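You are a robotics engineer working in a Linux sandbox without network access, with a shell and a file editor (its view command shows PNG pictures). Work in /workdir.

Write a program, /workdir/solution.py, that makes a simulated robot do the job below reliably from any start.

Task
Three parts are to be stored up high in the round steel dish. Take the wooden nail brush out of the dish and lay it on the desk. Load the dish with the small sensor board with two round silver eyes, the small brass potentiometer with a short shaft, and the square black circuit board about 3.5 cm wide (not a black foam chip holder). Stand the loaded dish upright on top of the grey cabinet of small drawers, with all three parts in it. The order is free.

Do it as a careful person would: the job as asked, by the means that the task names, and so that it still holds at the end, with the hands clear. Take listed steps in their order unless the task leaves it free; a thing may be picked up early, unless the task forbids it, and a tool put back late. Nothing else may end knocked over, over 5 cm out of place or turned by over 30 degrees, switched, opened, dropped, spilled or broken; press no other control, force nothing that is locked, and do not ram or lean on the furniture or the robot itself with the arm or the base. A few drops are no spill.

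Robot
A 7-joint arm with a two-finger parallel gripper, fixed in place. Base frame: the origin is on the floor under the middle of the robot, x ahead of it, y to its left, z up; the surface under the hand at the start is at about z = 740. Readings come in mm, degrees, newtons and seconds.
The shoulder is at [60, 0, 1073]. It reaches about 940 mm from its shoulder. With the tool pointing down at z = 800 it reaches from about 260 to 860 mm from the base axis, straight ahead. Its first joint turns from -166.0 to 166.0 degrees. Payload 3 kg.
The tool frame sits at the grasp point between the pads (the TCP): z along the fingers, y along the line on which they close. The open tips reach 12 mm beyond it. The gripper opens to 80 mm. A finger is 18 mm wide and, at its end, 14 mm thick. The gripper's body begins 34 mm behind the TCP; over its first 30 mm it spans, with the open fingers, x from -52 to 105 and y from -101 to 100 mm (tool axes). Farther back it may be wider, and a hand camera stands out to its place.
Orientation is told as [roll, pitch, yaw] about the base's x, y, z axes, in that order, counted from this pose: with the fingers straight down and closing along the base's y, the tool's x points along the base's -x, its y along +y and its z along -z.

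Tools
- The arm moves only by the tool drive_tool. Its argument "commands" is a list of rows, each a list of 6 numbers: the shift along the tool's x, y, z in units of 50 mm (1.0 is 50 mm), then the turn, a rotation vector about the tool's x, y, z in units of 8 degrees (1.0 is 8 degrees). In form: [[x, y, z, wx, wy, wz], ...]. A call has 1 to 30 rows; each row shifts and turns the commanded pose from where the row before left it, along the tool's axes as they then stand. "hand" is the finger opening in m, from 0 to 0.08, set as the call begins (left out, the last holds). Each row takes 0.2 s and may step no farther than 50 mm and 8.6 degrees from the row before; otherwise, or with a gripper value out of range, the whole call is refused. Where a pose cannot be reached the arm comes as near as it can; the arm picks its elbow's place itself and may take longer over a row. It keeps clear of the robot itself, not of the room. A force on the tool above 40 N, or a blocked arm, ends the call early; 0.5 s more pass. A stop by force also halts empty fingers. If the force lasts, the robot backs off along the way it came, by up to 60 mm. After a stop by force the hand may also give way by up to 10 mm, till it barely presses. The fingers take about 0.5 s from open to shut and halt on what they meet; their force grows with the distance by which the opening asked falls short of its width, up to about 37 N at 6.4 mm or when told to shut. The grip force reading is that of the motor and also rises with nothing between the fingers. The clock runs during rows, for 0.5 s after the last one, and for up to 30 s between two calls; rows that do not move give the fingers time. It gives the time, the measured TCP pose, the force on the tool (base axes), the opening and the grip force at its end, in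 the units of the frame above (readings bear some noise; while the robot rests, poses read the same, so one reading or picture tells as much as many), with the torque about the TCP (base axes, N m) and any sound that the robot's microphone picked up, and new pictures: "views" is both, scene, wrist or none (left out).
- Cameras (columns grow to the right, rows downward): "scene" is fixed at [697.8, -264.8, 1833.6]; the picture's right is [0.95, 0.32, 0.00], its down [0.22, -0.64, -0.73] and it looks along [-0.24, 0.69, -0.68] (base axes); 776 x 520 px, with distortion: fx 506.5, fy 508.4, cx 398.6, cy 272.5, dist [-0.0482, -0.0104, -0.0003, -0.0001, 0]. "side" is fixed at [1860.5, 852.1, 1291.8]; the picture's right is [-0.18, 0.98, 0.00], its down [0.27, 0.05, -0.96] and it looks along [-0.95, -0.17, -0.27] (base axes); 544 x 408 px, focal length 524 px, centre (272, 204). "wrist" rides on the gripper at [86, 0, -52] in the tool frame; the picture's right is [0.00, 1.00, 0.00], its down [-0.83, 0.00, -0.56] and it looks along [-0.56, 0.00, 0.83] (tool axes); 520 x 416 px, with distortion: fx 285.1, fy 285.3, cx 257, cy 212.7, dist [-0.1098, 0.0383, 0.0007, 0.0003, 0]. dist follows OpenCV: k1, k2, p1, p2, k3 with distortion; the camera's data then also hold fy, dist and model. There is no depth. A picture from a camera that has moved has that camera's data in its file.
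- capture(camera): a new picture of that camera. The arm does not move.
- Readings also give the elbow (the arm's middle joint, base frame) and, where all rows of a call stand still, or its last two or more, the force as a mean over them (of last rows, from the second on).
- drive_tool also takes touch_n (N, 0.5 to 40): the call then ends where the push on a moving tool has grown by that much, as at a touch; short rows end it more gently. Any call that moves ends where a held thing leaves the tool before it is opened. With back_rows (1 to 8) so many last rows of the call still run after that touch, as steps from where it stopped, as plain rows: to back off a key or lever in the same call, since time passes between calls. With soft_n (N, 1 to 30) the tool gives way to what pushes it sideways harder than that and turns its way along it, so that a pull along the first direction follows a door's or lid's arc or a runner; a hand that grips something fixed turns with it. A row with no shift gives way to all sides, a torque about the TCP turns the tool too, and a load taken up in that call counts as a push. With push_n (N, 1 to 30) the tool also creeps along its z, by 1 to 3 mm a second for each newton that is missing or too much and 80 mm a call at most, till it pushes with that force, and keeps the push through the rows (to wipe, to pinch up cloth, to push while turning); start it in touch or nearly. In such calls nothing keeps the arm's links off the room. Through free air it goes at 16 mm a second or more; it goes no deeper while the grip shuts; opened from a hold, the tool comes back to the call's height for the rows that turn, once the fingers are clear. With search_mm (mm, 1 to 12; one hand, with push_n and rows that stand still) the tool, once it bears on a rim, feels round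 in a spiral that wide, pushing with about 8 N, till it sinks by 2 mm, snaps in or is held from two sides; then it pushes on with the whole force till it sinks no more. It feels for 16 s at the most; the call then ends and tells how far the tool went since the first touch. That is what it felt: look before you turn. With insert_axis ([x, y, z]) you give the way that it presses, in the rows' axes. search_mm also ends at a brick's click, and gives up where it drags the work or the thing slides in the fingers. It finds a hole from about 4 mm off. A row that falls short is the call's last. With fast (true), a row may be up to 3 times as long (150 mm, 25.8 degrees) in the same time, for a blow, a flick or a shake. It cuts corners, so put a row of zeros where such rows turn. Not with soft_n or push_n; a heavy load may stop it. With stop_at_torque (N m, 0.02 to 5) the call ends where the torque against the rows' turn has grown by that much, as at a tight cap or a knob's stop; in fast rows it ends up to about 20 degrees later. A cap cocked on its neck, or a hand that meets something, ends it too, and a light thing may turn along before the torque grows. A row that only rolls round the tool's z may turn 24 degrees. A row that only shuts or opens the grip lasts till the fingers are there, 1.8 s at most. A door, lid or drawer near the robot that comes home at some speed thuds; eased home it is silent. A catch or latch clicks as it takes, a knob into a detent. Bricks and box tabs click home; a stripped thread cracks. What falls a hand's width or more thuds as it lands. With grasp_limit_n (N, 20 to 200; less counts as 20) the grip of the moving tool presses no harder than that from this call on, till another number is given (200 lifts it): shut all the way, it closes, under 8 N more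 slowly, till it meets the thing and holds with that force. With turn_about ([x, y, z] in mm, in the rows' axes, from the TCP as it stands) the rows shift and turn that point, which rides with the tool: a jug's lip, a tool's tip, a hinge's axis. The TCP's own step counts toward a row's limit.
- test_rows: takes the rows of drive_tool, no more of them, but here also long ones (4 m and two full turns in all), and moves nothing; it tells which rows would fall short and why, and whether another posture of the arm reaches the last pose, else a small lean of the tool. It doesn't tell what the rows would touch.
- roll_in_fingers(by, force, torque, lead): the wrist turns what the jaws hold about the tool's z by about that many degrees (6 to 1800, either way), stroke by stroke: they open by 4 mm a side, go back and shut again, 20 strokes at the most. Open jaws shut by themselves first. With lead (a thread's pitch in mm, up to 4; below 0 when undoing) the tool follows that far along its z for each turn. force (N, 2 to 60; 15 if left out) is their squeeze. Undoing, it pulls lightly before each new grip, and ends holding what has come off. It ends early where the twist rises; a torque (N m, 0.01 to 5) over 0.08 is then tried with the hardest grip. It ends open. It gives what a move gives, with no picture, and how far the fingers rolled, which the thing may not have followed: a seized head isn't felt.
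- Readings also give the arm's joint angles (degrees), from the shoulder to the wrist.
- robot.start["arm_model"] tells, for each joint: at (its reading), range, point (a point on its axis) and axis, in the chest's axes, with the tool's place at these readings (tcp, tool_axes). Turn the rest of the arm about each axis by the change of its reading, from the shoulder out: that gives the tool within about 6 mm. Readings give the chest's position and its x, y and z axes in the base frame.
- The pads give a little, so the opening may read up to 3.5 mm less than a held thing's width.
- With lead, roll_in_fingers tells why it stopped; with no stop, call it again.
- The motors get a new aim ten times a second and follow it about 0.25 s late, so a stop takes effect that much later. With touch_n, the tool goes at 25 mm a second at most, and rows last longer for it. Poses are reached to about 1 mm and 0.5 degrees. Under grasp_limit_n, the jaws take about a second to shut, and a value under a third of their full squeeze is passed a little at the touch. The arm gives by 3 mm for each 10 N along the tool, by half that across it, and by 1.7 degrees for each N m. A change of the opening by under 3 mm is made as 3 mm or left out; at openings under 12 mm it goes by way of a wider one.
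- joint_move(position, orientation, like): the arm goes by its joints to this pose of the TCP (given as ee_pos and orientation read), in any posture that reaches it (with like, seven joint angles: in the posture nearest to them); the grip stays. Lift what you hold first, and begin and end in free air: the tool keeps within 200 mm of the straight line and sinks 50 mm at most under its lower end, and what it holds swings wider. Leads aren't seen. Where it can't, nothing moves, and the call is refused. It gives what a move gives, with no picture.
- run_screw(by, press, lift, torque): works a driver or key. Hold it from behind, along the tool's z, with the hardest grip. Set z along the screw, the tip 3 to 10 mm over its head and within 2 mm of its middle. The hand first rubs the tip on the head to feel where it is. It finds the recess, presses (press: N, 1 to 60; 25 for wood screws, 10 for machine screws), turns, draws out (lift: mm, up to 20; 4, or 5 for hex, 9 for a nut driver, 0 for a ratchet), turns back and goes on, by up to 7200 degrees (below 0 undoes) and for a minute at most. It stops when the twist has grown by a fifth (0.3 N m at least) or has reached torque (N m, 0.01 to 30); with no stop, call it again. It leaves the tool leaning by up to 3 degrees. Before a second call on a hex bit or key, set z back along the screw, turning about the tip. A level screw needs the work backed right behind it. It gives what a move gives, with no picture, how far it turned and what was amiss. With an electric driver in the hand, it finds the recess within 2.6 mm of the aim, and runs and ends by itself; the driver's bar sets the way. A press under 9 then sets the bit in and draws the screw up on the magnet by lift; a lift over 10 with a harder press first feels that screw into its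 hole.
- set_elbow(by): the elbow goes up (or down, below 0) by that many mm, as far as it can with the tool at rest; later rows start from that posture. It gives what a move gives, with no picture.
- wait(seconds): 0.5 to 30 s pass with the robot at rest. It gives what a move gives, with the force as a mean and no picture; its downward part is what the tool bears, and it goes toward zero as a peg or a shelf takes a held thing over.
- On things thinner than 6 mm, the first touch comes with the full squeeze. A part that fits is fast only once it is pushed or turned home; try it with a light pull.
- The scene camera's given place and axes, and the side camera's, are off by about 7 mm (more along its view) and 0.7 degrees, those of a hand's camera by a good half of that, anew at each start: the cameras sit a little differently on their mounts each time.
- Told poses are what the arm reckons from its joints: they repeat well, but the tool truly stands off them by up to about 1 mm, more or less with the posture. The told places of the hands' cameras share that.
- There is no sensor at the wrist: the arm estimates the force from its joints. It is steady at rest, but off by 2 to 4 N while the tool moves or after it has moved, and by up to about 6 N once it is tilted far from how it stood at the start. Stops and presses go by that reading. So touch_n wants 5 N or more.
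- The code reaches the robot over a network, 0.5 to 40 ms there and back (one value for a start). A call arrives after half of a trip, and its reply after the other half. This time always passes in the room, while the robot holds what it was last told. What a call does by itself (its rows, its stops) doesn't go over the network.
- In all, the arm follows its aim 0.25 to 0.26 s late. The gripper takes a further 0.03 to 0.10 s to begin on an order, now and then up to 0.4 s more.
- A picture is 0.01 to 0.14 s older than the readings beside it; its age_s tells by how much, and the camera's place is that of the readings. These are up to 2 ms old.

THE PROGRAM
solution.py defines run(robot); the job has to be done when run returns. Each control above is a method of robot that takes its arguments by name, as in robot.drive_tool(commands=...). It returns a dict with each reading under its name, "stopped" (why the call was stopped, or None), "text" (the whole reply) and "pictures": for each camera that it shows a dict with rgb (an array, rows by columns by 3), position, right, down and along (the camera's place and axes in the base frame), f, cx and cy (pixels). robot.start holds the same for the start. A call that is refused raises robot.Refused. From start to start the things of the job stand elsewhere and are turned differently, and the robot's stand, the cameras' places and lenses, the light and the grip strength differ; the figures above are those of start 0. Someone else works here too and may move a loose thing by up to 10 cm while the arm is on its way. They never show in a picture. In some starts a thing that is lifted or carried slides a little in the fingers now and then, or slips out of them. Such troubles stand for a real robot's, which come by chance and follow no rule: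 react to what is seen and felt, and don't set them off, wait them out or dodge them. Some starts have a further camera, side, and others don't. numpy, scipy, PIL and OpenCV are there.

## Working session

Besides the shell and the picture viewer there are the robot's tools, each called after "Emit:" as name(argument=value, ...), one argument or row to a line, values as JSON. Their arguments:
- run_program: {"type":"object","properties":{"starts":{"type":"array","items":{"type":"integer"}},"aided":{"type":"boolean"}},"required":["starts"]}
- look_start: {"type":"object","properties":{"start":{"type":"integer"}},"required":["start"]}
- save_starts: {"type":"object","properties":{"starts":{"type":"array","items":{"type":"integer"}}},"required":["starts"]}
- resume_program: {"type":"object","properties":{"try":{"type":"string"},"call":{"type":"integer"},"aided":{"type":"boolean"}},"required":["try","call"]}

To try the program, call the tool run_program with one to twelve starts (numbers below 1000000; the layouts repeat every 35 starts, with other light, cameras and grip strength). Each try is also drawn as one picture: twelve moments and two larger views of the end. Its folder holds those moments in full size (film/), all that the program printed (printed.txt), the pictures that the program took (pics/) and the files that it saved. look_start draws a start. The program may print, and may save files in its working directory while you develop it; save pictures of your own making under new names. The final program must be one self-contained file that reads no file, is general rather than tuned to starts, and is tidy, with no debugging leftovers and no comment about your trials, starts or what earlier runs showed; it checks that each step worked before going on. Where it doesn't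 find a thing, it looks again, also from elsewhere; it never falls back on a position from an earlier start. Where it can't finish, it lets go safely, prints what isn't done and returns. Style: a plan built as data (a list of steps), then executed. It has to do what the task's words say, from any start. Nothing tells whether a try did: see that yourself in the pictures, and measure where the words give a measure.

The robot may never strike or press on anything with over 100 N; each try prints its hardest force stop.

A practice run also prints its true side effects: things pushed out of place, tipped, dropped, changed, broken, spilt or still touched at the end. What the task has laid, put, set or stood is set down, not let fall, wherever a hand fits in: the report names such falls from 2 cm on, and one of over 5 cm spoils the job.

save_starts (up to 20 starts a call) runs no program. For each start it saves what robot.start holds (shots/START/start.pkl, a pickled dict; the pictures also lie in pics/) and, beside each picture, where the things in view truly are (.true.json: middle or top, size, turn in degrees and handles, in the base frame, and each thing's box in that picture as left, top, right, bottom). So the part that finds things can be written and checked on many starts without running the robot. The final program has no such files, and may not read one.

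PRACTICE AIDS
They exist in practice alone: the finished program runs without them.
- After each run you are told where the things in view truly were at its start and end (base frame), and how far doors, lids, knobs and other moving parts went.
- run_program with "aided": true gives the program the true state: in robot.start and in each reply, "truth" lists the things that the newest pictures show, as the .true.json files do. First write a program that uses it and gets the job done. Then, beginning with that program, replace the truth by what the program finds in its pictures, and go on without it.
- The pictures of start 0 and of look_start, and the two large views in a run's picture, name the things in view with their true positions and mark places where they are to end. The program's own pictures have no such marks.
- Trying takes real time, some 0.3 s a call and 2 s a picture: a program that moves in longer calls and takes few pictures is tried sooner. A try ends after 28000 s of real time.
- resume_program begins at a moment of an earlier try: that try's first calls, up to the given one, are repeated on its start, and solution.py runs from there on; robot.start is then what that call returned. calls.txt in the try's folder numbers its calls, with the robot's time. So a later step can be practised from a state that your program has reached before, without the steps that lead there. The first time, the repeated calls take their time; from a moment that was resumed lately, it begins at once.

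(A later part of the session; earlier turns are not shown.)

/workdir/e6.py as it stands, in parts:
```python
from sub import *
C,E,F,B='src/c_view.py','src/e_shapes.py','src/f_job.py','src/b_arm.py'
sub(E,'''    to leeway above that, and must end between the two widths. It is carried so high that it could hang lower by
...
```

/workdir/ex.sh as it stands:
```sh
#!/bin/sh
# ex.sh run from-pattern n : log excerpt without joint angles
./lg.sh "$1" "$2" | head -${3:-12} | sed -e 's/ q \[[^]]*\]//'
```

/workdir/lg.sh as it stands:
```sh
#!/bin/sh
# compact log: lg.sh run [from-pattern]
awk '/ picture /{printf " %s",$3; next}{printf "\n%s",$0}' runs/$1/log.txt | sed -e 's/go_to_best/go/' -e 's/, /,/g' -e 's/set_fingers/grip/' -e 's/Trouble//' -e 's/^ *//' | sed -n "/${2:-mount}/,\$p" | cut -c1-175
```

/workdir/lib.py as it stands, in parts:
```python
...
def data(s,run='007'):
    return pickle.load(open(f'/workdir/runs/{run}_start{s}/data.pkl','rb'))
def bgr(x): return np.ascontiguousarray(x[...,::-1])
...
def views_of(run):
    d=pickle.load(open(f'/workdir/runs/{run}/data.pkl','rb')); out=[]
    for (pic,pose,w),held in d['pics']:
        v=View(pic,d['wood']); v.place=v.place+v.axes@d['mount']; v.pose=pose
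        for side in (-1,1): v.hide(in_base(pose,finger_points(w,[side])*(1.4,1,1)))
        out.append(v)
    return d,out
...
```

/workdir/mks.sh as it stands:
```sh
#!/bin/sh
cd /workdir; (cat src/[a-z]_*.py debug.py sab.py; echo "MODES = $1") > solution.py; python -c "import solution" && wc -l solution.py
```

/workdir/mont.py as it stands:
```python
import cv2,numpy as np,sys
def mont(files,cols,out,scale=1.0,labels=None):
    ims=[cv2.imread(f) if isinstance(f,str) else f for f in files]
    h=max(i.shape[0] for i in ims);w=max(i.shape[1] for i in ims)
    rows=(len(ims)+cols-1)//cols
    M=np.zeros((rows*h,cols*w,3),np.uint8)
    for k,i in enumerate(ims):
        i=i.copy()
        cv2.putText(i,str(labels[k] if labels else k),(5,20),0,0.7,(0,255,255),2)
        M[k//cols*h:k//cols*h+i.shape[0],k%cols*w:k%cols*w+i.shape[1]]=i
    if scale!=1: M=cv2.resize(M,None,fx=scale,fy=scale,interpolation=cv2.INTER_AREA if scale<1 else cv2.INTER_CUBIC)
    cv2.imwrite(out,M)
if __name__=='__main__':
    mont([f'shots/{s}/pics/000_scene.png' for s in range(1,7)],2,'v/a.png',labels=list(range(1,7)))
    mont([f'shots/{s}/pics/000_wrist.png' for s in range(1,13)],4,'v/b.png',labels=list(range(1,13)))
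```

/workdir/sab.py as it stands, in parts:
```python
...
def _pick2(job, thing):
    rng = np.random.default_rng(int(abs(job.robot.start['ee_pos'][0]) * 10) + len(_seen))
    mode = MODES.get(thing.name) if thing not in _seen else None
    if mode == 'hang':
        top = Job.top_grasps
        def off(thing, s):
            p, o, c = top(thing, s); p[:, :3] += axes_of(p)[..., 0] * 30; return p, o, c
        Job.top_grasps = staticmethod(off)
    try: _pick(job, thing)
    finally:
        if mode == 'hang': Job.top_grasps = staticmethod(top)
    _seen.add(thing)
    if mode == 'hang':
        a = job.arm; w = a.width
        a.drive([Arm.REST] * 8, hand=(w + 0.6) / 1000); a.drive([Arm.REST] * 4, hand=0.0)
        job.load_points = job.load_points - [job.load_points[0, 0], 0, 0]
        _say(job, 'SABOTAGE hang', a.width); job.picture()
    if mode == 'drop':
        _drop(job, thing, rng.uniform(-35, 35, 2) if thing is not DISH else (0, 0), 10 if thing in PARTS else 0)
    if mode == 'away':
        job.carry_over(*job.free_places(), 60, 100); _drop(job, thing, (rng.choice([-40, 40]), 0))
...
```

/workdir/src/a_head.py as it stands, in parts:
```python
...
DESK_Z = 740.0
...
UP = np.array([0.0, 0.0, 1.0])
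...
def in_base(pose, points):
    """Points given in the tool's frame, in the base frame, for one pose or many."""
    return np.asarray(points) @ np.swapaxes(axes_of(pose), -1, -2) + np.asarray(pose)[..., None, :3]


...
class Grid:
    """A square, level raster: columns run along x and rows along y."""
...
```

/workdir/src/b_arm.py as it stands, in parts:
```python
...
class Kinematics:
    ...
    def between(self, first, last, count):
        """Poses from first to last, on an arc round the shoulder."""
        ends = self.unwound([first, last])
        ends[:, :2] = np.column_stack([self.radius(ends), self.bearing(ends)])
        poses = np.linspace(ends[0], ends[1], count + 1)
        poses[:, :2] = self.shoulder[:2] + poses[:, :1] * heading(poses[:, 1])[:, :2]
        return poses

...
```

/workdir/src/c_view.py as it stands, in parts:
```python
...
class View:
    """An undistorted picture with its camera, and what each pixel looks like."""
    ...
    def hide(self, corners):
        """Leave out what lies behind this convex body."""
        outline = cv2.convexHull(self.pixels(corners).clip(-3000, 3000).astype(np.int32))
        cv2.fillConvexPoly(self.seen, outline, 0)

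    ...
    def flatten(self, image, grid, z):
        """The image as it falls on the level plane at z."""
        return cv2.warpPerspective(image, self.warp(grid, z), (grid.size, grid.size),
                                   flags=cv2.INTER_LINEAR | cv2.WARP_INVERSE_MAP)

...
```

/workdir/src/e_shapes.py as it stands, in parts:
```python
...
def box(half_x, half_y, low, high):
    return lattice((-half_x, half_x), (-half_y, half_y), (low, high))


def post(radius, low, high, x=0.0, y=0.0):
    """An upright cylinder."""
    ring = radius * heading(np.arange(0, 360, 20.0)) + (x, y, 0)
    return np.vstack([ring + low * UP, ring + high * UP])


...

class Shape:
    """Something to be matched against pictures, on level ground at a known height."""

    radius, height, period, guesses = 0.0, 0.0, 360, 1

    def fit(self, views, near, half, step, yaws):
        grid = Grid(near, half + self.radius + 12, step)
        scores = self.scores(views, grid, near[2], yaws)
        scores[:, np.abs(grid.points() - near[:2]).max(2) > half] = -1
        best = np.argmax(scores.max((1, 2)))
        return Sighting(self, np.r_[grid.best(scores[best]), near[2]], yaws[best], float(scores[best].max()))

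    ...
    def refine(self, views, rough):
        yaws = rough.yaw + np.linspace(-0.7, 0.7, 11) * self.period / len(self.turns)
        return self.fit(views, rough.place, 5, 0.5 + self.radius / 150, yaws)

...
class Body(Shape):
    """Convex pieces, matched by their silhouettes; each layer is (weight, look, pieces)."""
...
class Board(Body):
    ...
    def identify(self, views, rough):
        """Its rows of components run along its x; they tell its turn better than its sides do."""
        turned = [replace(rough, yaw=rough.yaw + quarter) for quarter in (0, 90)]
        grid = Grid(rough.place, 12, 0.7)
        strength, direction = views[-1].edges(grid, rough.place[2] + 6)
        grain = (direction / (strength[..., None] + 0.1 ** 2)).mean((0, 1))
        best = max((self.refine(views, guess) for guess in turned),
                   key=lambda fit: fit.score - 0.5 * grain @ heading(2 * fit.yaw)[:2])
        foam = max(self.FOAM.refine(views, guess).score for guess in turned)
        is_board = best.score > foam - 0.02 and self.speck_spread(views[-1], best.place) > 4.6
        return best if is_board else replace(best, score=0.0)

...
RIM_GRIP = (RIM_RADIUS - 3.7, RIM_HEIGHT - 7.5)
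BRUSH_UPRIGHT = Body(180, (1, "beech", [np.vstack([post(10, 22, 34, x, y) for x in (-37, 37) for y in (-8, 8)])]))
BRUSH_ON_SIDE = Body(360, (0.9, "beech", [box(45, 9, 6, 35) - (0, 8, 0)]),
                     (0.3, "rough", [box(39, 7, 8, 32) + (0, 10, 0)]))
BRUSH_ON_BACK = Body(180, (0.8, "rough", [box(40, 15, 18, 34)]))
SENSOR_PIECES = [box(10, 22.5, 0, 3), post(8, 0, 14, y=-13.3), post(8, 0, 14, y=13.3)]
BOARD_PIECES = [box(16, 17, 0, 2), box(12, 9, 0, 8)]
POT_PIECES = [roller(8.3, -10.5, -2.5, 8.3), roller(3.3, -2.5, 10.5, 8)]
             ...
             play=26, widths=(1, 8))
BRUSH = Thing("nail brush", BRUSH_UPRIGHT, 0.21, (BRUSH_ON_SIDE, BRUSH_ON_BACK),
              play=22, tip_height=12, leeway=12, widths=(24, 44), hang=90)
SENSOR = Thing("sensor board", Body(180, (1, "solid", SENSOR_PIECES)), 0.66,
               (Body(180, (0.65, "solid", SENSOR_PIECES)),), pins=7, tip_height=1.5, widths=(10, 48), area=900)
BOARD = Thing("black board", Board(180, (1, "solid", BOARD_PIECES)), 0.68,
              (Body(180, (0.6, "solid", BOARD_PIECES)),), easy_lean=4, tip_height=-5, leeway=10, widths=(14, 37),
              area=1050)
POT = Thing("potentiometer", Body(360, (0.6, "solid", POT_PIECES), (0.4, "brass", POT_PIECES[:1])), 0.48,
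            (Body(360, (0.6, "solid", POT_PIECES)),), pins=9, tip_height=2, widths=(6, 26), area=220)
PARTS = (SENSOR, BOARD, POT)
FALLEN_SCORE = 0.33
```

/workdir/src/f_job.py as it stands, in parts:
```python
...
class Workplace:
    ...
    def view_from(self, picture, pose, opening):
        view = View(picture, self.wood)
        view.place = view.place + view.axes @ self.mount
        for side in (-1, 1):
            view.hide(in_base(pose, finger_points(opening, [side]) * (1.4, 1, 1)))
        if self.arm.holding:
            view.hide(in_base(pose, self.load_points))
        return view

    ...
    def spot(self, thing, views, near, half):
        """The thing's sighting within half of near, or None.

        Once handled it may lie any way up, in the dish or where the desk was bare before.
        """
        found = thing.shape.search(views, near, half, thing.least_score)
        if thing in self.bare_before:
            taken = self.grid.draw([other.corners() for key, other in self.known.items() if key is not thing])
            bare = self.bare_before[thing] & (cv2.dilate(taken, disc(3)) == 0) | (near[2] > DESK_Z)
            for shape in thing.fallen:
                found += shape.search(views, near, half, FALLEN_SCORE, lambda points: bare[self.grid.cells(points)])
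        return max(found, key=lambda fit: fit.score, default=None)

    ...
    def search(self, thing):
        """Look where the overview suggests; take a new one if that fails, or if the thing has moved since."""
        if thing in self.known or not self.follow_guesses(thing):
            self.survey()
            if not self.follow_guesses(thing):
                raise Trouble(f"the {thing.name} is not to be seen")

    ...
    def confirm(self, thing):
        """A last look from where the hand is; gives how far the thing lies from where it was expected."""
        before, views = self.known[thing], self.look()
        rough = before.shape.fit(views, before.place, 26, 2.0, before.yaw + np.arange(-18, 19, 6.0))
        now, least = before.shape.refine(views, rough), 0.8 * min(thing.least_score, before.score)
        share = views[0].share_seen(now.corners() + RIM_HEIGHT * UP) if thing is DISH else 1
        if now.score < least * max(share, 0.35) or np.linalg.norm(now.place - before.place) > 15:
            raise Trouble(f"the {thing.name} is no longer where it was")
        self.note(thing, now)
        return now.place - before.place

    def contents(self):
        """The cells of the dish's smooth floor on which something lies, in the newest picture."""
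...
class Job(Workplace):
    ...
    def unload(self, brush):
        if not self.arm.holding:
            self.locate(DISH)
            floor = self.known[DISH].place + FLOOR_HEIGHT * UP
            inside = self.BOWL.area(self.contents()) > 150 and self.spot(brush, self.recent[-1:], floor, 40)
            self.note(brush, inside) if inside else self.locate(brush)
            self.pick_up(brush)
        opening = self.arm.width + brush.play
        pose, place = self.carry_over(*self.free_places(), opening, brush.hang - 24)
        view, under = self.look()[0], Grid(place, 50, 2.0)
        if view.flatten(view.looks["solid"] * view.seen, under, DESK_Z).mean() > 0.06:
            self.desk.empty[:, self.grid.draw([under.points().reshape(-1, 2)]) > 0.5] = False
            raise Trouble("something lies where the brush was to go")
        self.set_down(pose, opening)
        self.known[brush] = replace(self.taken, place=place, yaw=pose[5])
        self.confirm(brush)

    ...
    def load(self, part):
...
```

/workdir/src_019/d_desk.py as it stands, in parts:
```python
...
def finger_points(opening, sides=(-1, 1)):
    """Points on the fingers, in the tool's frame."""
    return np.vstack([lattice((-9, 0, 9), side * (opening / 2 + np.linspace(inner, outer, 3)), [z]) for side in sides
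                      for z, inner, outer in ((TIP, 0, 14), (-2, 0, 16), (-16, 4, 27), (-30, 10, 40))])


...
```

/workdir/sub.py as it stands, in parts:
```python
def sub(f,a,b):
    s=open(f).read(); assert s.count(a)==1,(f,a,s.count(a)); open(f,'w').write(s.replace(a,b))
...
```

Emit:
run_program(
  starts=[28,30,31,33],
)

```text
start 28: the program ran to its end; ended at 540 s after 298 calls; force stops 0; side effects: none; picture: runs/024_start28/film.png
truly, at the start (base frame, mm): nail brush middle [200.0, 390.0, 771.0], turned 0.0 degrees; electronics desk top [480.0, 500.0, 740.0], turned 0.0 degrees; distance sensor middle [389.0, 321.0, 747.0], turned -83.0 degrees; parts dish top [200.0, 390.0, 754.0], turned 0.0 degrees; brass potentiometer middle [325.0, 339.0, 748.0], turned 152.0 degrees; stepper driver board middle [630.0, 314.0, 744.0], turned -98.0 degrees; steel parts dish middle [200.0, 390.0, 761.0], turned 0.0 degrees; small parts cabinet top top [-10.0, 885.0, 1040.0], turned 0.0 degrees
truly, at the end (base frame, mm): nail brush middle [508.0, 401.0, 758.0], turned -10.0 degrees; electronics desk top [480.0, 500.0, 740.0], turned 0.0 degrees; distance sensor middle [-13.0, 901.0, 1061.0], turned 20.0 degrees; parts dish top [-12.0, 882.0, 1054.0], turned 139.0 degrees; brass potentiometer middle [-36.0, 853.0, 1063.0], turned -29.0 degrees; stepper driver board middle [11.0, 875.0, 1058.0], turned -22.0 degrees; steel parts dish middle [-12.0, 882.0, 1061.0], turned 139.0 degrees; small parts cabinet top top [-10.0, 885.0, 1040.0], turned 0.0 degrees; brass potentiometer shaft middle [-24.0, 852.0, 1062.0], turned to 0.1 degrees (shut 0.0, open 300.0); driver chip middle [5.0, 871.0, 1061.0], turned -22.0 degrees; top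 third small parts cabinet drawer middle [39.0, 880.0, 988.0], slid to 0.0 (shut 0.0, open 125.0); top second small parts cabinet drawer middle [-58.0, 880.0, 988.0], slid to 0.0 (shut 0.0, open 125.0); top right small parts cabinet drawer middle [136.0, 880.0, 988.0], slid to 0.0 (shut 0.0, open 125.0); spare relay middle [-156.0, 831.0, 978.0], turned 7.0 degrees; top left small parts cabinet drawer middle [-155.0, 880.0, 988.0], slid to 0.0 (shut 0.0, open 125.0); spare relay middle [-183.0, 831.0, 978.0], turned -1.0 degrees
truly, parts that move: top second small parts cabinet drawer slides from 0 (shut) to 125 (open) mm: 0 at the start, 0 to 0 on the way, 0 at the end; top left small parts cabinet drawer slides from 0 (shut) to 125 (open) mm: 0 at the start, 0 to 0 on the way, 0 at the end; top third small parts cabinet drawer slides from 0 (shut) to 125 (open) mm: 0 at the start, 0 to 0 on the way, 0 at the end; top right small parts cabinet drawer slides from 0 (shut) to 125 (open) mm: 0 at the start, 0 to 0 on the way, 0 at the end; voltage dial turns from 0 (shut) to 270 (open) degrees: 0 at the start, 0 to 0 on the way, 0 at the end; supply power key slides from 0 (shut) to 2 (open) mm: -0 at the start, -0 to -0 on the way, -0 at the end; heat dial turns from 0 (shut) to 270 (open) degrees: 0 at the start, 0 to 0 on the way, 0 at the end; station power key slides from 0 (shut) to 2 (open) mm: -0 at the start, -0 to -0 on the way, -0 at the end
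Trying to lay the nail brush on the desk: dropped on purpose.
Trying to lay the nail brush on the desk: the hand met something over the nail brush.
Trying to lay the nail brush on the desk: the hand met something over the nail brush.
Trying to lay the nail brush on the desk: the hand met something over the nail brush.
Trying to put the sensor board in the dish: dropped on purpose.
Trying to put the sensor board in the dish: the sensor board is not to be seen in the dish.
Trying to put the black board in the dish: dropped on purpose.
Trying to put the potentiometer in the dish: dropped on purpose.
Done: the brush lies on the desk and the loaded dish stands on the cabinet.

start 30: the program ran to its end; ended at 517 s after 274 calls; force stops 1, the hardest at 40 N; side effects: none; picture: runs/024_start30/film.png
truly, at the start (base frame, mm): nail brush middle [200.0, 390.0, 771.0], turned 0.0 degrees; electronics desk top [480.0, 500.0, 740.0], turned 0.0 degrees; distance sensor middle [501.0, 290.0, 747.0], turned -174.0 degrees; parts dish top [200.0, 390.0, 754.0], turned 0.0 degrees; brass potentiometer middle [568.0, 454.0, 748.0], turned 80.0 degrees; stepper driver board middle [683.0, 293.0, 744.0], turned -91.0 degrees; steel parts dish middle [200.0, 390.0, 761.0], turned 0.0 degrees; small parts cabinet top top [-10.0, 885.0, 1040.0], turned 0.0 degrees
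truly, at the end (base frame, mm): nail brush middle [410.0, 400.0, 758.0], turned -15.0 degrees; electronics desk top [480.0, 500.0, 740.0], turned 0.0 degrees; distance sensor middle [7.0, 877.0, 1061.0], turned -108.0 degrees; parts dish top [-8.0, 879.0, 1054.0], turned 119.0 degrees; brass potentiometer middle [-13.0, 918.0, 1062.0], turned 16.0 degrees; stepper driver board middle [-35.0, 872.0, 1058.0], turned 7.0 degrees; steel parts dish middle [-8.0, 879.0, 1061.0], turned 119.0 degrees; small parts cabinet top top [-10.0, 885.0, 1040.0], turned 0.0 degrees; driver chip middle [-39.0, 866.0, 1061.0], turned 7.0 degrees; brass potentiometer shaft middle [-2.0, 916.0, 1058.0], turned to 0.8 degrees (shut 0.0, open 300.0); top second small parts cabinet drawer middle [-58.0, 880.0, 988.0], slid to 0.0 (shut 0.0, open 125.0); top third small parts cabinet drawer middle [39.0, 880.0, 988.0], slid to 0.0 (shut 0.0, open 125.0); spare relay middle [-156.0, 831.0, 978.0], turned 7.0 degrees; top left small parts cabinet drawer middle [-155.0, 880.0, 988.0], slid to 0.0 (shut 0.0, open 125.0); spare relay middle [-183.0, 831.0, 978.0], turned -1.0 degrees; top right small parts cabinet drawer middle [136.0, 880.0, 988.0], slid to 0.0 (shut 0.0, open 125.0)
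truly, parts that move: top left small parts cabinet drawer slides from 0 (shut) to 125 (open) mm: 0 at the start, 0 to 0 on the way, 0 at the end; top second small parts cabinet drawer slides from 0 (shut) to 125 (open) mm: 0 at the start, 0 to 0 on the way, 0 at the end; top third small parts cabinet drawer slides from 0 (shut) to 125 (open) mm: 0 at the start, 0 to 0 on the way, 0 at the end; top right small parts cabinet drawer slides from 0 (shut) to 125 (open) mm: 0 at the start, 0 to 0 on the way, 0 at the end; second right small parts cabinet drawer slides from 0 (shut) to 125 (open) mm: 0 at the start, 0 to 0 on the way, 0 at the end; supply power key slides from 0 (shut) to 2 (open) mm: -0 at the start, -0 to -0 on the way, -0 at the end; second third small parts cabinet drawer slides from 0 (shut) to 125 (open) mm: 0 at the start, 0 to 0 on the way, 0 at the end; heat dial turns from 0 (shut) to 270 (open) degrees: 0 at the start, 0 to 0 on the way, 0 at the end
Trying to lay the nail brush on the desk: dropped on purpose.
Trying to put the sensor board in the dish: dropped on purpose.
Trying to put the black board in the dish: dropped on purpose.
Trying to put the potentiometer in the dish: dropped on purpose.
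Done: the brush lies on the desk and the loaded dish stands on the cabinet.

start 31: the program ran to its end; ended at 309 s after 164 calls; force stops 0; side effects: none; picture: runs/024_start31/film.png
truly, at the start (base frame, mm): nail brush middle [250.0, 390.0, 771.0], turned 0.0 degrees; electronics desk top [530.0, 500.0, 740.0], turned 0.0 degrees; distance sensor middle [628.0, 397.0, 747.0], turned 180.0 degrees; parts dish top [250.0, 390.0, 754.0], turned 0.0 degrees; brass potentiometer middle [549.0, 335.0, 748.0], turned 37.0 degrees; stepper driver board middle [733.0, 380.0, 744.0], turned -5.0 degrees; steel parts dish middle [250.0, 390.0, 761.0], turned 0.0 degrees; small parts cabinet top top [40.0, 885.0, 1040.0], turned 0.0 degrees
truly, at the end (base frame, mm): nail brush middle [460.0, 432.0, 757.0], turned -40.0 degrees; electronics desk top [530.0, 500.0, 740.0], turned 0.0 degrees; distance sensor middle [628.0, 397.0, 747.0], turned 180.0 degrees; parts dish top [250.0, 390.0, 754.0], turned 0.0 degrees; brass potentiometer middle [549.0, 335.0, 748.0], turned 37.0 degrees; stepper driver board middle [733.0, 380.0, 744.0], turned -5.0 degrees; steel parts dish middle [250.0, 390.0, 761.0], turned 0.0 degrees; small parts cabinet top top [40.0, 885.0, 1040.0], turned 0.0 degrees; soldering iron middle [464.0, 556.0, 780.0], turned 0.0 degrees; brass potentiometer shaft middle [555.0, 345.0, 748.0], turned to 0.0 degrees (shut 0.0, open 300.0); iron stand middle [478.0, 555.0, 763.0], turned 0.0 degrees; tin of brass wool middle [485.0, 640.0, 755.0], turned 0.0 degrees; iron cord middle [375.0, 633.0, 751.0]; reel of solder middle [550.0, 657.0, 755.0], turned -120.0 degrees; LED lamp board middle [250.0, 555.0, 749.0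], turned 0.0 degrees; blinker kit board middle [635.0, 620.0, 746.0], turned 0.0 degrees
truly, parts that move: top second small parts cabinet drawer slides from 0 (shut) to 125 (open) mm: 0 at the start, 0 to 0 on the way, 0 at the end; top left small parts cabinet drawer slides from 0 (shut) to 125 (open) mm: 0 at the start, 0 to 0 on the way, 0 at the end; top third small parts cabinet drawer slides from 0 (shut) to 125 (open) mm: 0 at the start, 0 to 0 on the way, 0 at the end; second second small parts cabinet drawer slides from 0 (shut) to 125 (open) mm: 0 at the start, 0 to 0 on the way, 0 at the end; second left small parts cabinet drawer slides from 0 (shut) to 125 (open) mm: 0 at the start, 0 to 0 on the way, 0 at the end; second third small parts cabinet drawer slides from 0 (shut) to 125 (open) mm: 0 at the start, 0 to 0 on the way, 0 at the end; top right small parts cabinet drawer slides from 0 (shut) to 125 (open) mm: 0 at the start, 0 to 0 on the way, 0 at the end; third second small parts cabinet drawer slides from 0 (shut) to 125 (open) mm: 0 at the start, 0 to 0 on the way, 0 at the end
Trying to lay the nail brush on the desk: it slipped out of the fingers.
Trying to lay the nail brush on the desk: the nail brush is no longer where it was.
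Trying to lay the nail brush on the desk: the nail brush is no longer where it was.
Trying to lay the nail brush on the desk: something lies where the brush was to go.
Trying to lay the nail brush on the desk: something lies where the brush was to go.
Trying to lay the nail brush on the desk: something lies where the brush was to go.
Trying to lay the nail brush on the desk: something lies where the brush was to go.
Trying to lay the nail brush on the desk: something lies where the brush was to go.
Not done: lay the nail brush on the desk; put the sensor board in the dish; put the black board in the dish; put the potentiometer in the dish; see that nothing is spilt; stand the dish on the cabinet; check the dish on the cabinet.

start 33: the program ran to its end; ended at 500 s after 271 calls; force stops 0; side effects: none; picture: runs/024_start33/film.png
truly, at the start (base frame, mm): nail brush middle [300.0, 390.0, 771.0], turned 0.0 degrees; electronics desk top [580.0, 500.0, 740.0], turned 0.0 degrees; distance sensor middle [558.0, 334.0, 747.0], turned 73.0 degrees; parts dish top [300.0, 390.0, 754.0], turned 0.0 degrees; brass potentiometer middle [613.0, 408.0, 748.0], turned -173.0 degrees; stepper driver board middle [733.0, 322.0, 744.0], turned -80.0 degrees; steel parts dish middle [300.0, 390.0, 761.0], turned 0.0 degrees; small parts cabinet top top [90.0, 885.0, 1040.0], turned 0.0 degrees
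truly, at the end (base frame, mm): nail brush middle [479.0, 423.0, 757.0], turned 1.0 degrees; electronics desk top [580.0, 500.0, 740.0], turned 0.0 degrees; distance sensor middle [102.0, 885.0, 1061.0], turned -74.0 degrees; parts dish top [89.0, 881.0, 1054.0], turned 123.0 degrees; brass potentiometer middle [61.0, 912.0, 1062.0], turned -142.0 degrees; stepper driver board middle [71.0, 862.0, 1058.0], turned 33.0 degrees; steel parts dish middle [89.0, 881.0, 1061.0], turned 123.0 degrees; small parts cabinet top top [90.0, 885.0, 1040.0], turned 0.0 degrees; driver chip middle [71.0, 854.0, 1061.0], turned 33.0 degrees; brass potentiometer shaft middle [55.0, 902.0, 1058.0], turned to -0.0 degrees (shut 0.0, open 300.0); top second small parts cabinet drawer middle [42.0, 880.0, 988.0], slid to 0.0 (shut 0.0, open 125.0); top third small parts cabinet drawer middle [139.0, 880.0, 988.0], slid to 0.0 (shut 0.0, open 125.0); top left small parts cabinet drawer middle [-55.0, 880.0, 988.0], slid to 0.0 (shut 0.0, open 125.0); top right small parts cabinet drawer middle [236.0, 880.0, 988.0], slid to 0.0 (shut 0.0, open 125.0); second second small parts cabinet drawer middle [42.0, 880.0, 915.0], slid to 0.0 (shut 0.0, open 125.0); second third small parts cabinet drawer middle [139.0, 880.0, 915.0], slid to 0.0 (shut 0.0, open 125.0)
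truly, parts that move: top left small parts cabinet drawer slides from 0 (shut) to 125 (open) mm: 0 at the start, 0 to 0 on the way, 0 at the end; top second small parts cabinet drawer slides from 0 (shut) to 125 (open) mm: 0 at the start, 0 to 0 on the way, 0 at the end; top third small parts cabinet drawer slides from 0 (shut) to 125 (open) mm: 0 at the start, 0 to 0 on the way, 0 at the end; second left small parts cabinet drawer slides from 0 (shut) to 125 (open) mm: 0 at the start, 0 to 0 on the way, 0 at the end; second second small parts cabinet drawer slides from 0 (shut) to 125 (open) mm: 0 at the start, 0 to 0 on the way, 0 at the end; second third small parts cabinet drawer slides from 0 (shut) to 125 (open) mm: 0 at the start, 0 to 0 on the way, 0 at the end; top right small parts cabinet drawer slides from 0 (shut) to 125 (open) mm: 0 at the start, 0 to 0 on the way, 0 at the end; third left small parts cabinet drawer slides from 0 (shut) to 125 (open) mm: 0 at the start, 0 to 0 on the way, 0 at the end
Trying to lay the nail brush on the desk: dropped on purpose.
Trying to lay the nail brush on the desk: it slipped out of the fingers.
Trying to put the sensor board in the dish: dropped on purpose.
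Trying to put the black board in the dish: dropped on purpose.
Trying to put the potentiometer in the dish: dropped on purpose.
Done: the brush lies on the desk and the loaded dish stands on the cabinet.
```

```bash
cd /workdir && ./ex.sh 024_start31 "confirm nail" 44 | grep -v "route_to\|^[0-9.]* go R"| cut -c1-120; python -c "
from lib import *
d,vs=views_of('024_start31')
print(len(vs))
mont([bgr(vs[i].rgb)[20:400,90:470] for i in range(14,min(len(vs),26))],6,'v/a.png',0.68)
"
```

```text
119.4 confirm nail brush [4.0,-0.8,0.0] ([253,388,754],0,0.68)
127.8 feel False at [252.5,387.3,778.4] aim [253.1,388.1,778.0] F [0.5,-3.9,0.7] w 58.1
129.2 grip 0 -> 35.4
133.0 STOP drive_tool {} | stopped in row 7: the held thing left the tool; the commanded pose is now the measured one | 
133.0 move RAISED ('it slipped out of the fingers') [252,387,830,18,-27,180] [30,24,29,129,2,60,-126] stopped in row 7: 
139.6 go [178,400,1047,0,24,173] cost 1.9 #14
139.6 spot dish ([249,390,740],1,0.82)
139.6 contents 3916 new 3916
139.6 spot nail brush ([254,407,754],166,0.22)
146.5 go [254,406,836,0,0,166] cost 4.7
148.0 grip 58 -> 58.1 #15
148.0 confirm nail brush [9.2,0.0,0.0] ([263,407,754],160,0.19)
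156.6 feel False at [263.5,406.8,779.4] aim [263.5,406.7,778.0] F [1.4,-2.2,2.4] w 57.8
158.1 grip 0 -> 35.0
166.3 go [460,424,832,0,0,140] cost -5.8 #16
173.9 feel True at [461.0,424.3,765.1] aim [460.3,424.1,753.0] F [1.4,-3.6,1.3] w 35.0
176.2 grip 57 -> 56.8 #17
177.9 confirm RAISED ('the nail brush is no longer where it was') [460,424,823,0,0,140] [39,28,8,120,-7,32,-89] None
183.7 go [200,436,978,0,24,136] cost 0.2 #18
183.7 spot dish ([249,390,740],0,0.8)
183.7 contents 0 new 0
188.9 go [412,470,934,0,24,137] cost 0.2 #19
188.9 spot nail brush ([456,427,740],141,0.24)
195.5 go [456,426,822,0,0,140] cost 0.0
196.6 grip 58 -> 56.8 #20
196.6 confirm RAISED ('the nail brush is no longer where it was') [456,426,822,0,0,140] [34,29,12,120,-12,32,-85] None
203.0 go [201,436,978,0,24,136] cost 0.2 #21
203.0 spot dish ([248,391,740],1,0.8)
203.0 contents 0 new 0
208.3 go [407,472,933,0,24,137] cost 0.2 #22
208.3 spot nail brush None
212.6 go [405,475,1053,0,24,137] cost 0.2 #23
212.6 spot nail brush ([455,428,740],141,0.24)
221.9 go [455,427,930,0,18,137] cost 1.6 #24
221.9 spot nail brush ([454,432,740],142,0.5,'F1')
232.0 go [458,429,822,0,5,-38] cost 0.6
233.1 grip 58 -> 56.8 #25
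233.1 confirm nail brush [2.8,0.0,0.0] ([457,432,740],140,0.47,'F1')
242.2 feel False at [458.6,432.0,765.4] aim [457.4,431.9,764.7] F [1.8,-1.0,-0.6] w 56.8
243.6 grip 0 -> 34.7
248.8 go [462,424,831,0,5,-40] cost -5.9 #26
257.3 go [102,522,832,0,5,0] cost -4.9 #27
266.9 go [629,473,830,0,5,20] cost -2.8 #28
275.9 go [149,686,830,0,5,-20] cost -1.9 #29
31
```

View /workdir/v/a.png

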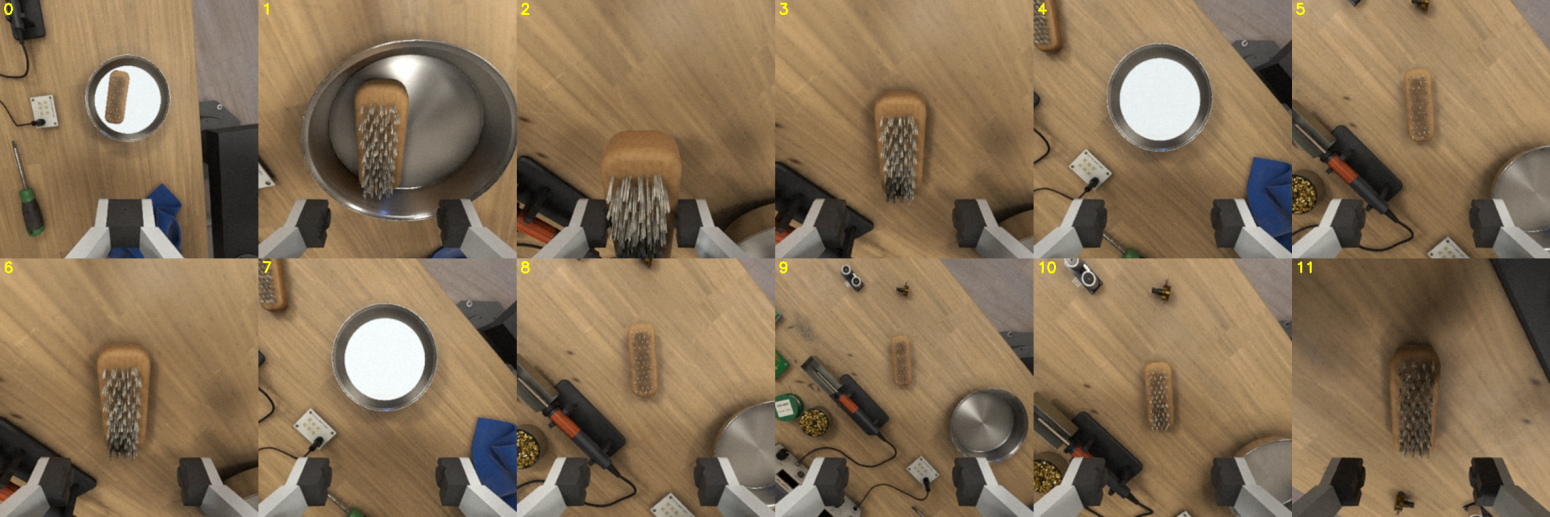

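```bash
cd /workdir && ./ex.sh 024_start28 "SABOTAGE drop nail" 36 | grep -E "spot nail|confirm|feel|grip 0|go " | cut -c1-110;./ex.sh 024_start28 "SABOTAGE drop sens" 26 | grep -E "spot|confirm|feel|grip 0|cont" | cut -c1-110; ./ex.sh 024_start30 . 400 | grep -B3 -A1 "40 N" | cut -c1-120; python -c "
from lib import *
d,vs=views_of('024_start31'); d2,v2=views_of('024_start28')
mont([bgr(v.rgb)[20:400,90:470] for v in (vs[26],vs[27],v2[15],v2[17],v2[19],v2[21])],6,'v/a.png',0.68)
"
```

```text
130.6 go [126,390,1048,0,24,179] cost 1.6 #14
130.6 spot nail brush None
136.1 go [136,391,933,0,24,178] cost 0.3 #15
136.1 spot nail brush ([197,360,740],173,0.24)
143.7 go [208,358,822,0,-10,173] cost 11.5
145.3 confirm nail brush [-0.8,4.4,0.0] ([196,365,740],169,0.43)
150.0 feel True at [203.0,363.2,795.2] aim [197.4,364.4,765.4] F [1.2,0.0,0.3] w 57.8
155.8 go [130,411,1048,0,24,161] cost 1.3 #17
155.8 spot nail brush None
161.3 go [135,388,933,0,24,160] cost 0.3 #18
161.3 spot nail brush ([196,362,740],175,0.24)
168.1 go [203,363,822,-1,-5,190] cost 16.6
169.4 confirm nail brush [2.8,-2.8,0.0] ([199,359,740],176,0.37)
174.2 feel True at [202.4,359.2,794.9] aim [200.0,358.9,764.7] F [1.4,-0.1,0.7] w 79.6
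178.7 go [125,390,1047,0,24,179] cost 1.3 #20
178.7 spot nail brush None
184.0 go [134,363,933,0,24,177] cost 0.5 #21
184.0 spot nail brush ([197,362,740],-8,0.25)
190.8 go [182,368,822,0,15,156] cost 17.7
192.0 confirm nail brush [-10.4,8.0,0.0] ([187,370,740],-13,0.43)
196.8 feel True at [178.2,375.3,795.9] aim [185.2,370.9,765.9] F [1.0,-1.3,4.2] w 79.9
200.9 go [142,430,978,0,24,143] cost 1.2 #23
200.9 spot nail brush ([186,370,754],350,0.37,'F0')
208.2 go [164,375,836,0,15,170] cost 13.5
271.7 spot sensor board ([402,309,740],154,0.83)
278.1 confirm sensor board [-0.7,1.3,0.0] ([401,310,740],154,0.86)
286.7 feel False at [401.1,310.1,754.1] aim [401.1,310.3,753.5] F [1.3,-0.7,0.3] w 60.5
288.1 grip 0 -> 41.1
296.6 confirm dish [4.0,-2.0,0.0] ([199,386,740],-18,0.52)
304.6 feel True at [215.4,378.1,768.3] aim [215.1,377.8,756.4] F [1.5,-0.2,2.1] w 41.1
312.0 spot dish ([196,387,740],0,0.83)
312.0 contents 176 new 176
318.4 spot dish ([196,389,740],-1,0.76)
318.4 contents 1696 new 1696
325.2 spot black board ([629,313,740],82,0.85)
332.8 confirm black board [1.3,2.7,0.0] ([630,316,740],82,0.83)
341.1 feel True at [630.8,316.0,752.6] aim [630.0,316.0,747.0] F [2.3,-0.2,0.5] w 51.0
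342.4 grip 0 -> 33.0
208.0 grip 61 -> 61.0 #21
208.0 confirm sensor board [0.0,0.0,0.0] ([509,292,740],86,0.86)
216.4 feel False at [508.8,292.5,753.6] aim [508.9,292.2,753.5] F [0.4,-0.4,1.1] w 61.0
217.3 STOP drive_tool {'hand': 0.0} | stopped in row 1: the force on the tool passed its limit at 40 N (the readings are
218.4 grip 0 -> 40.7
```

View /workdir/v/a.png

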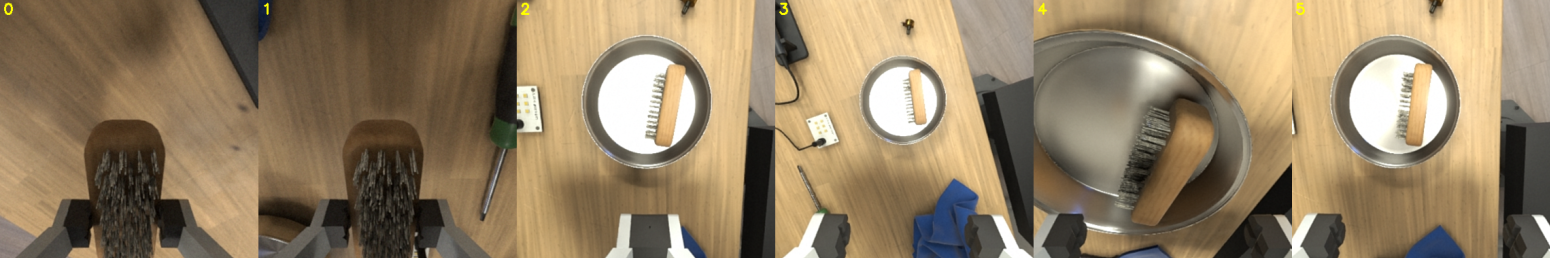

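```bash
cd /workdir && cat > t13.py <<'EOF'
from lib import *
def slab(lo,hi): return np.vstack([post(10,lo,hi,x,y) for x in (-37,37) for y in (-8,8)])
M=dict(up=BRUSH.shape,side=BRUSH_ON_SIDE,
 bw=Body(180,(1,'beech',[slab(0,19)])), br=Body(180,(1,'rough',[box(38,12,19,34)])), bs=Body(180,(1,'solid',[box(38,12,19,34)])),
 back=Body(180,(0.7,'beech',[slab(0,19)]),(0.7,'rough',[box(38,12,19,34)])))
cases=[('024_start31','back',[(14,254,407,754),(15,258,407,754),(17,458,430,740),(19,458,430,740),(20,458,430,740),(22,458,430,740),(23,458,430,740),(24,458,430,740),(25,458,430,740)]),
('024_start28','side',[(i,195,368,754) for i in (14,15,16,17,18,19,20,21,23)]),
('020_start58','side',[(i,390,-259,754) for i in (16,17,18,19)]),
('020_start58','up',[(12,390,-250,754),(13,390,-250,754),(14,369,-250,754),(15,369,-250,754)]),
('019_start57','up',None),('019_start55','up',None),('019_start52','up',None)]
import re
for run,kind,cs in cases:
    d,vs=views_of(run)
    if cs is None:
        cs=[]
        for l in open(f'runs/{run}/log.txt'):
            m=re.search(r'picture #(\d+)',l)
            if m: last=int(m[1])
            m=re.search(r'(spot|confirm) nail brush .*\(\[(-?\d+), (-?\d+), (\d+)\]',l)
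            if m and len(cs)<(2 if '55' in run else 3): cs.append((last,*map(int,m.groups()[1:])))
    for i,*p in cs:
        p=np.array(p,float); v=[vs[i]]
        f={k:S.refine(v,S.fit(v,p,20,2.0,S.turns)) for k,S in M.items()}
        print(run[9:],kind,i,int(np.linalg.norm(vs[i].place-p)),' '.join(f'{k}{a.score*100:.0f}' for k,a in f.items()),f[kind].place[:2].round(),round(f[kind].yaw))
EOF
python t13.py
```

```text
31 back 14 381 up22 side18 bw24 br27 bs36 back21 [244. 399.] 164
31 back 15 162 up23 side25 bw22 br52 bs23 back53 [256. 408.] 165
31 back 17 168 up15 side24 bw12 br62 bs60 back34 [456. 428.] 141
31 back 19 281 up24 side18 bw21 br23 bs9 back22 [455. 428.] 141
31 back 20 165 up14 side24 bw12 br65 bs58 back37 [456. 428.] 141
31 back 22 281 up22 side21 bw19 br33 bs11 back27 [455. 428.] 141
31 back 23 400 up24 side18 bw20 br17 bs9 back16 [462. 422.] 127
31 back 24 279 up11 side21 bw11 br58 bs19 back38 [453. 430.] 141
31 back 25 168 up11 side19 bw12 br60 bs38 back44 [454. 431.] 141
28 side 14 374 up11 side30 bw12 br45 bs34 back35 [198. 367.] 350
28 side 15 260 up23 side53 bw23 br55 bs35 back37 [198. 369.] 348
28 side 16 148 up34 side66 bw42 br40 bs0 back27 [199. 371.] 350
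28 side 17 375 up12 side32 bw13 br47 bs34 back35 [198. 367.] 348
28 side 18 259 up24 side54 bw24 br53 bs35 back38 [197. 371.] 350
28 side 19 146 up38 side64 bw33 br52 bs29 back30 [201. 369.] 348
28 side 20 374 up11 side30 bw12 br46 bs34 back36 [198. 367.] 350
28 side 21 259 up25 side55 bw24 br46 bs34 back40 [198. 370.] 350
28 side 23 305 up18 side44 bw18 br52 bs35 back36 [197. 369.] 350
58 side 16 316 up37 side53 bw39 br38 bs34 back46 [ 388. -259.] 87
58 side 17 169 up36 side46 bw42 br27 bs19 back29 [ 402. -254.] 266
58 side 18 319 up37 side52 bw39 br48 bs30 back35 [ 388. -252.] 89
58 side 19 169 up35 side51 bw39 br29 bs19 back28 [ 387. -254.] 86
58 up 12 315 up49 side31 bw53 br26 bs26 back30 [ 389. -249.] 89
58 up 13 169 up47 side29 bw33 br16 bs17 back22 [ 390. -248.] 89
58 up 14 316 up66 side33 bw61 br40 bs16 back27 [ 369. -251.] 89
58 up 15 170 up55 side29 bw39 br14 bs19 back24 [ 369. -249.] 89
57 up 12 310 up27 side23 bw30 br16 bs25 back20 [199. 391.] 3
57 up 13 159 up61 side32 bw43 br7 bs14 back28 [202. 391.] 0
57 up 15 161 up35 side17 bw24 br3 bs22 back15 [677. 401.] 0
55 up 12 312 up32 side23 bw34 br15 bs26 back21 [197. 390.] 0
55 up 13 160 up63 side34 bw44 br10 bs18 back29 [202. 390.] 0
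52 up 12 312 up31 side25 bw33 br20 bs27 back24 [199. 389.] 0
52 up 13 165 up39 side20 bw27 br20 bs21 back20 [197. 390.] 0
52 up 15 164 up38 side21 bw27 br9 bs23 back18 [554. 424.] 2
```

```bash
cd /workdir && cat > e7.py <<'EOF'
from sub import *
C,E,F,B='src/c_view.py','src/e_shapes.py','src/f_job.py','src/b_arm.py'
between(E,'BRUSH_UPRIGHT = ','SENSOR_PIECES','''BRUSH_WOOD = np.vstack([post(10, 0, 12, x, y) for x in (-37, 37) for y in (-8, 8)])
BRUSH_ON_BACK = Body(180, (0.15, "beech", [BRUSH_WOOD]), (0.75, "rough", [box(38, 12, 19, 34)]))
BRUSH_ON_SIDES = [Body(180, (0.9, "beech", [box(45, 9, 6, 35) - (0, 8 * side, 0)]),
                       (0.3, "rough", [box(39, 7, 8, 32) + (0, 10 * side, 0)])) for side in (-1, 1)]
''')
sub(E,'''BRUSH_UPRIGHT, 0.21, (BRUSH_ON_SIDE, BRUSH_ON_BACK),''','''Body(180, (1, "beech", [BRUSH_WOOD + 22 * UP])), 0.21, (BRUSH_ON_BACK, *BRUSH_ON_SIDES),''')
sub(E,'''Body(180, (0.65, "solid", SENSOR_PIECES))''','''Body(180, (0.5, "solid", SENSOR_PIECES))''')
sub(E,'''Body(180, (0.6, "solid", BOARD_PIECES))''','''Body(180, (0.46, "solid", BOARD_PIECES))''')
sub(E,'''Body(360, (0.6, "solid", POT_PIECES)),)''','''Body(360, (0.46, "solid", POT_PIECES)),)''')
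sub(E,'FALLEN_SCORE = 0.33','FALLEN_SCORE = 0.25')
between(F,'''        rough = before.shape.fit''','''        share = views''','''        shapes, yaws = (thing.shape, *thing.fallen * (thing in self.bare_before)), before.yaw + np.arange(-18, 19, 6.0)
        now = best_of(shape.refine(views, shape.fit(views, before.place, 26, 2.0, yaws)) for shape in shapes)
        least = 0.8 * min(thing.least_score, before.score)
''')
sub(F,'return max(found, key=lambda fit: fit.score, default=None)','return best_of(found)')
sub(E,'''class Shape:''','''def best_of(sightings):
    return max(sightings, key=lambda sighting: sighting.score, default=None)


class Shape:''')
sub(E,'foam = max(self.FOAM.refine(views, guess).score for guess in turned)','foam = best_of(self.FOAM.refine(views, guess) for guess in turned)')
sub(E,'best.score > foam - 0.02','best.score > foam.score - 0.02')
sub(F,'self.contents()) > 150 and','self.contents()) > 400 and')
EOF
python e7.py; cat > t14.py <<'EOF'
from lib import *
import re
from scipy.spatial import ConvexHull
for run in sorted(glob.glob('runs/019_*')+glob.glob('runs/02[014]_*')):
    d=pickle.load(open(run+'/data.pkl','rb')); out=[]
    for i,((pic,pose,w),held) in enumerate(d['pics']):
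        if held and 33.2<w<37 and pose[2]<860 and i<32:
            v=View(pic,d['wood']); v.place=v.place+v.axes@d['mount']
            for side in (-1,1): v.hide(in_base(pose,finger_points(w,[side])*(1.4,1,1)))
            v.hide(in_base(pose,box(54,24,-12,26)))
            g=Grid(pose,50,2.0); f=lambda x: v.flatten(x*v.seen,g,740).mean()
            out.append(f'#{i} seen{f(1):.2f} s{1000*f(v.looks["solid"]):.0f} sr{1000*f(v.looks["solid"]*v.looks["rough"]):.0f}')
    print(run[5:8],run[14:],' | '.join(out))
EOF
python t14.py
```

```text
019 44 #14 seen0.07 s0 sr0
019 45 #14 seen0.18 s0 sr0
019 49 #17 seen0.19 s0 sr0
019 52 #14 seen0.23 s0 sr0
019 53 #14 seen0.17 s0 sr0
019 54 #14 seen0.20 s0 sr0
019 55 #18 seen0.20 s0 sr0
019 56 #14 seen0.10 s0 sr0
019 57 #14 seen0.20 s0 sr0
019 58 #14 seen0.20 s0 sr0
020 49 #14 seen0.31 s0 sr0
020 55 #14 seen0.32 s0 sr0
020 58 
021 25 #16 seen0.28 s0 sr0
021 26 #16 seen0.27 s0 sr0
024 28 #25 seen0.04 s0 sr0
024 30 #16 seen0.13 s0 sr0
024 31 #16 seen0.21 s0 sr0 | #26 seen0.13 s0 sr0 | #27 seen0.16 s0 sr0 | #28 seen0.16 s0 sr0 | #29 seen0.15 s0 sr0 | #30 seen0.44 s0 sr0
024 33 #20 seen0.24 s0 sr0
```

```bash
cd /workdir && cat > e8.py <<'EOF'
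from sub import *
C,E,F,B='src/c_view.py','src/e_shapes.py','src/f_job.py','src/b_arm.py'
sub(F,'''            view.hide(in_base(pose, self.load_points))
''','''            view.hide(in_base(pose, 1.15 * self.load_points))
''')
sub(F,'''        if view.flatten(view.looks["solid"] * view.seen, under, DESK_Z).mean() > 0.06:
''','''        if view.flatten(view.looks["solid"] * view.looks["rough"] * view.seen, under, DESK_Z).mean() > 0.015:
''')
EOF
python e8.py; sed -i 's/^    _seen.add(thing)$/    _seen.add(thing)/' sab.py; ./mks.sh "{'nail brush':'drop'}"; sed -i 's/rng.uniform(-35, 35, 2) if/rng.uniform(-35, 35, 2) * (1, 0.3) if/' sab.py;  ./mks.sh "{'nail brush':'drop'}"
```

```text
1265 solution.py
1265 solution.py
```

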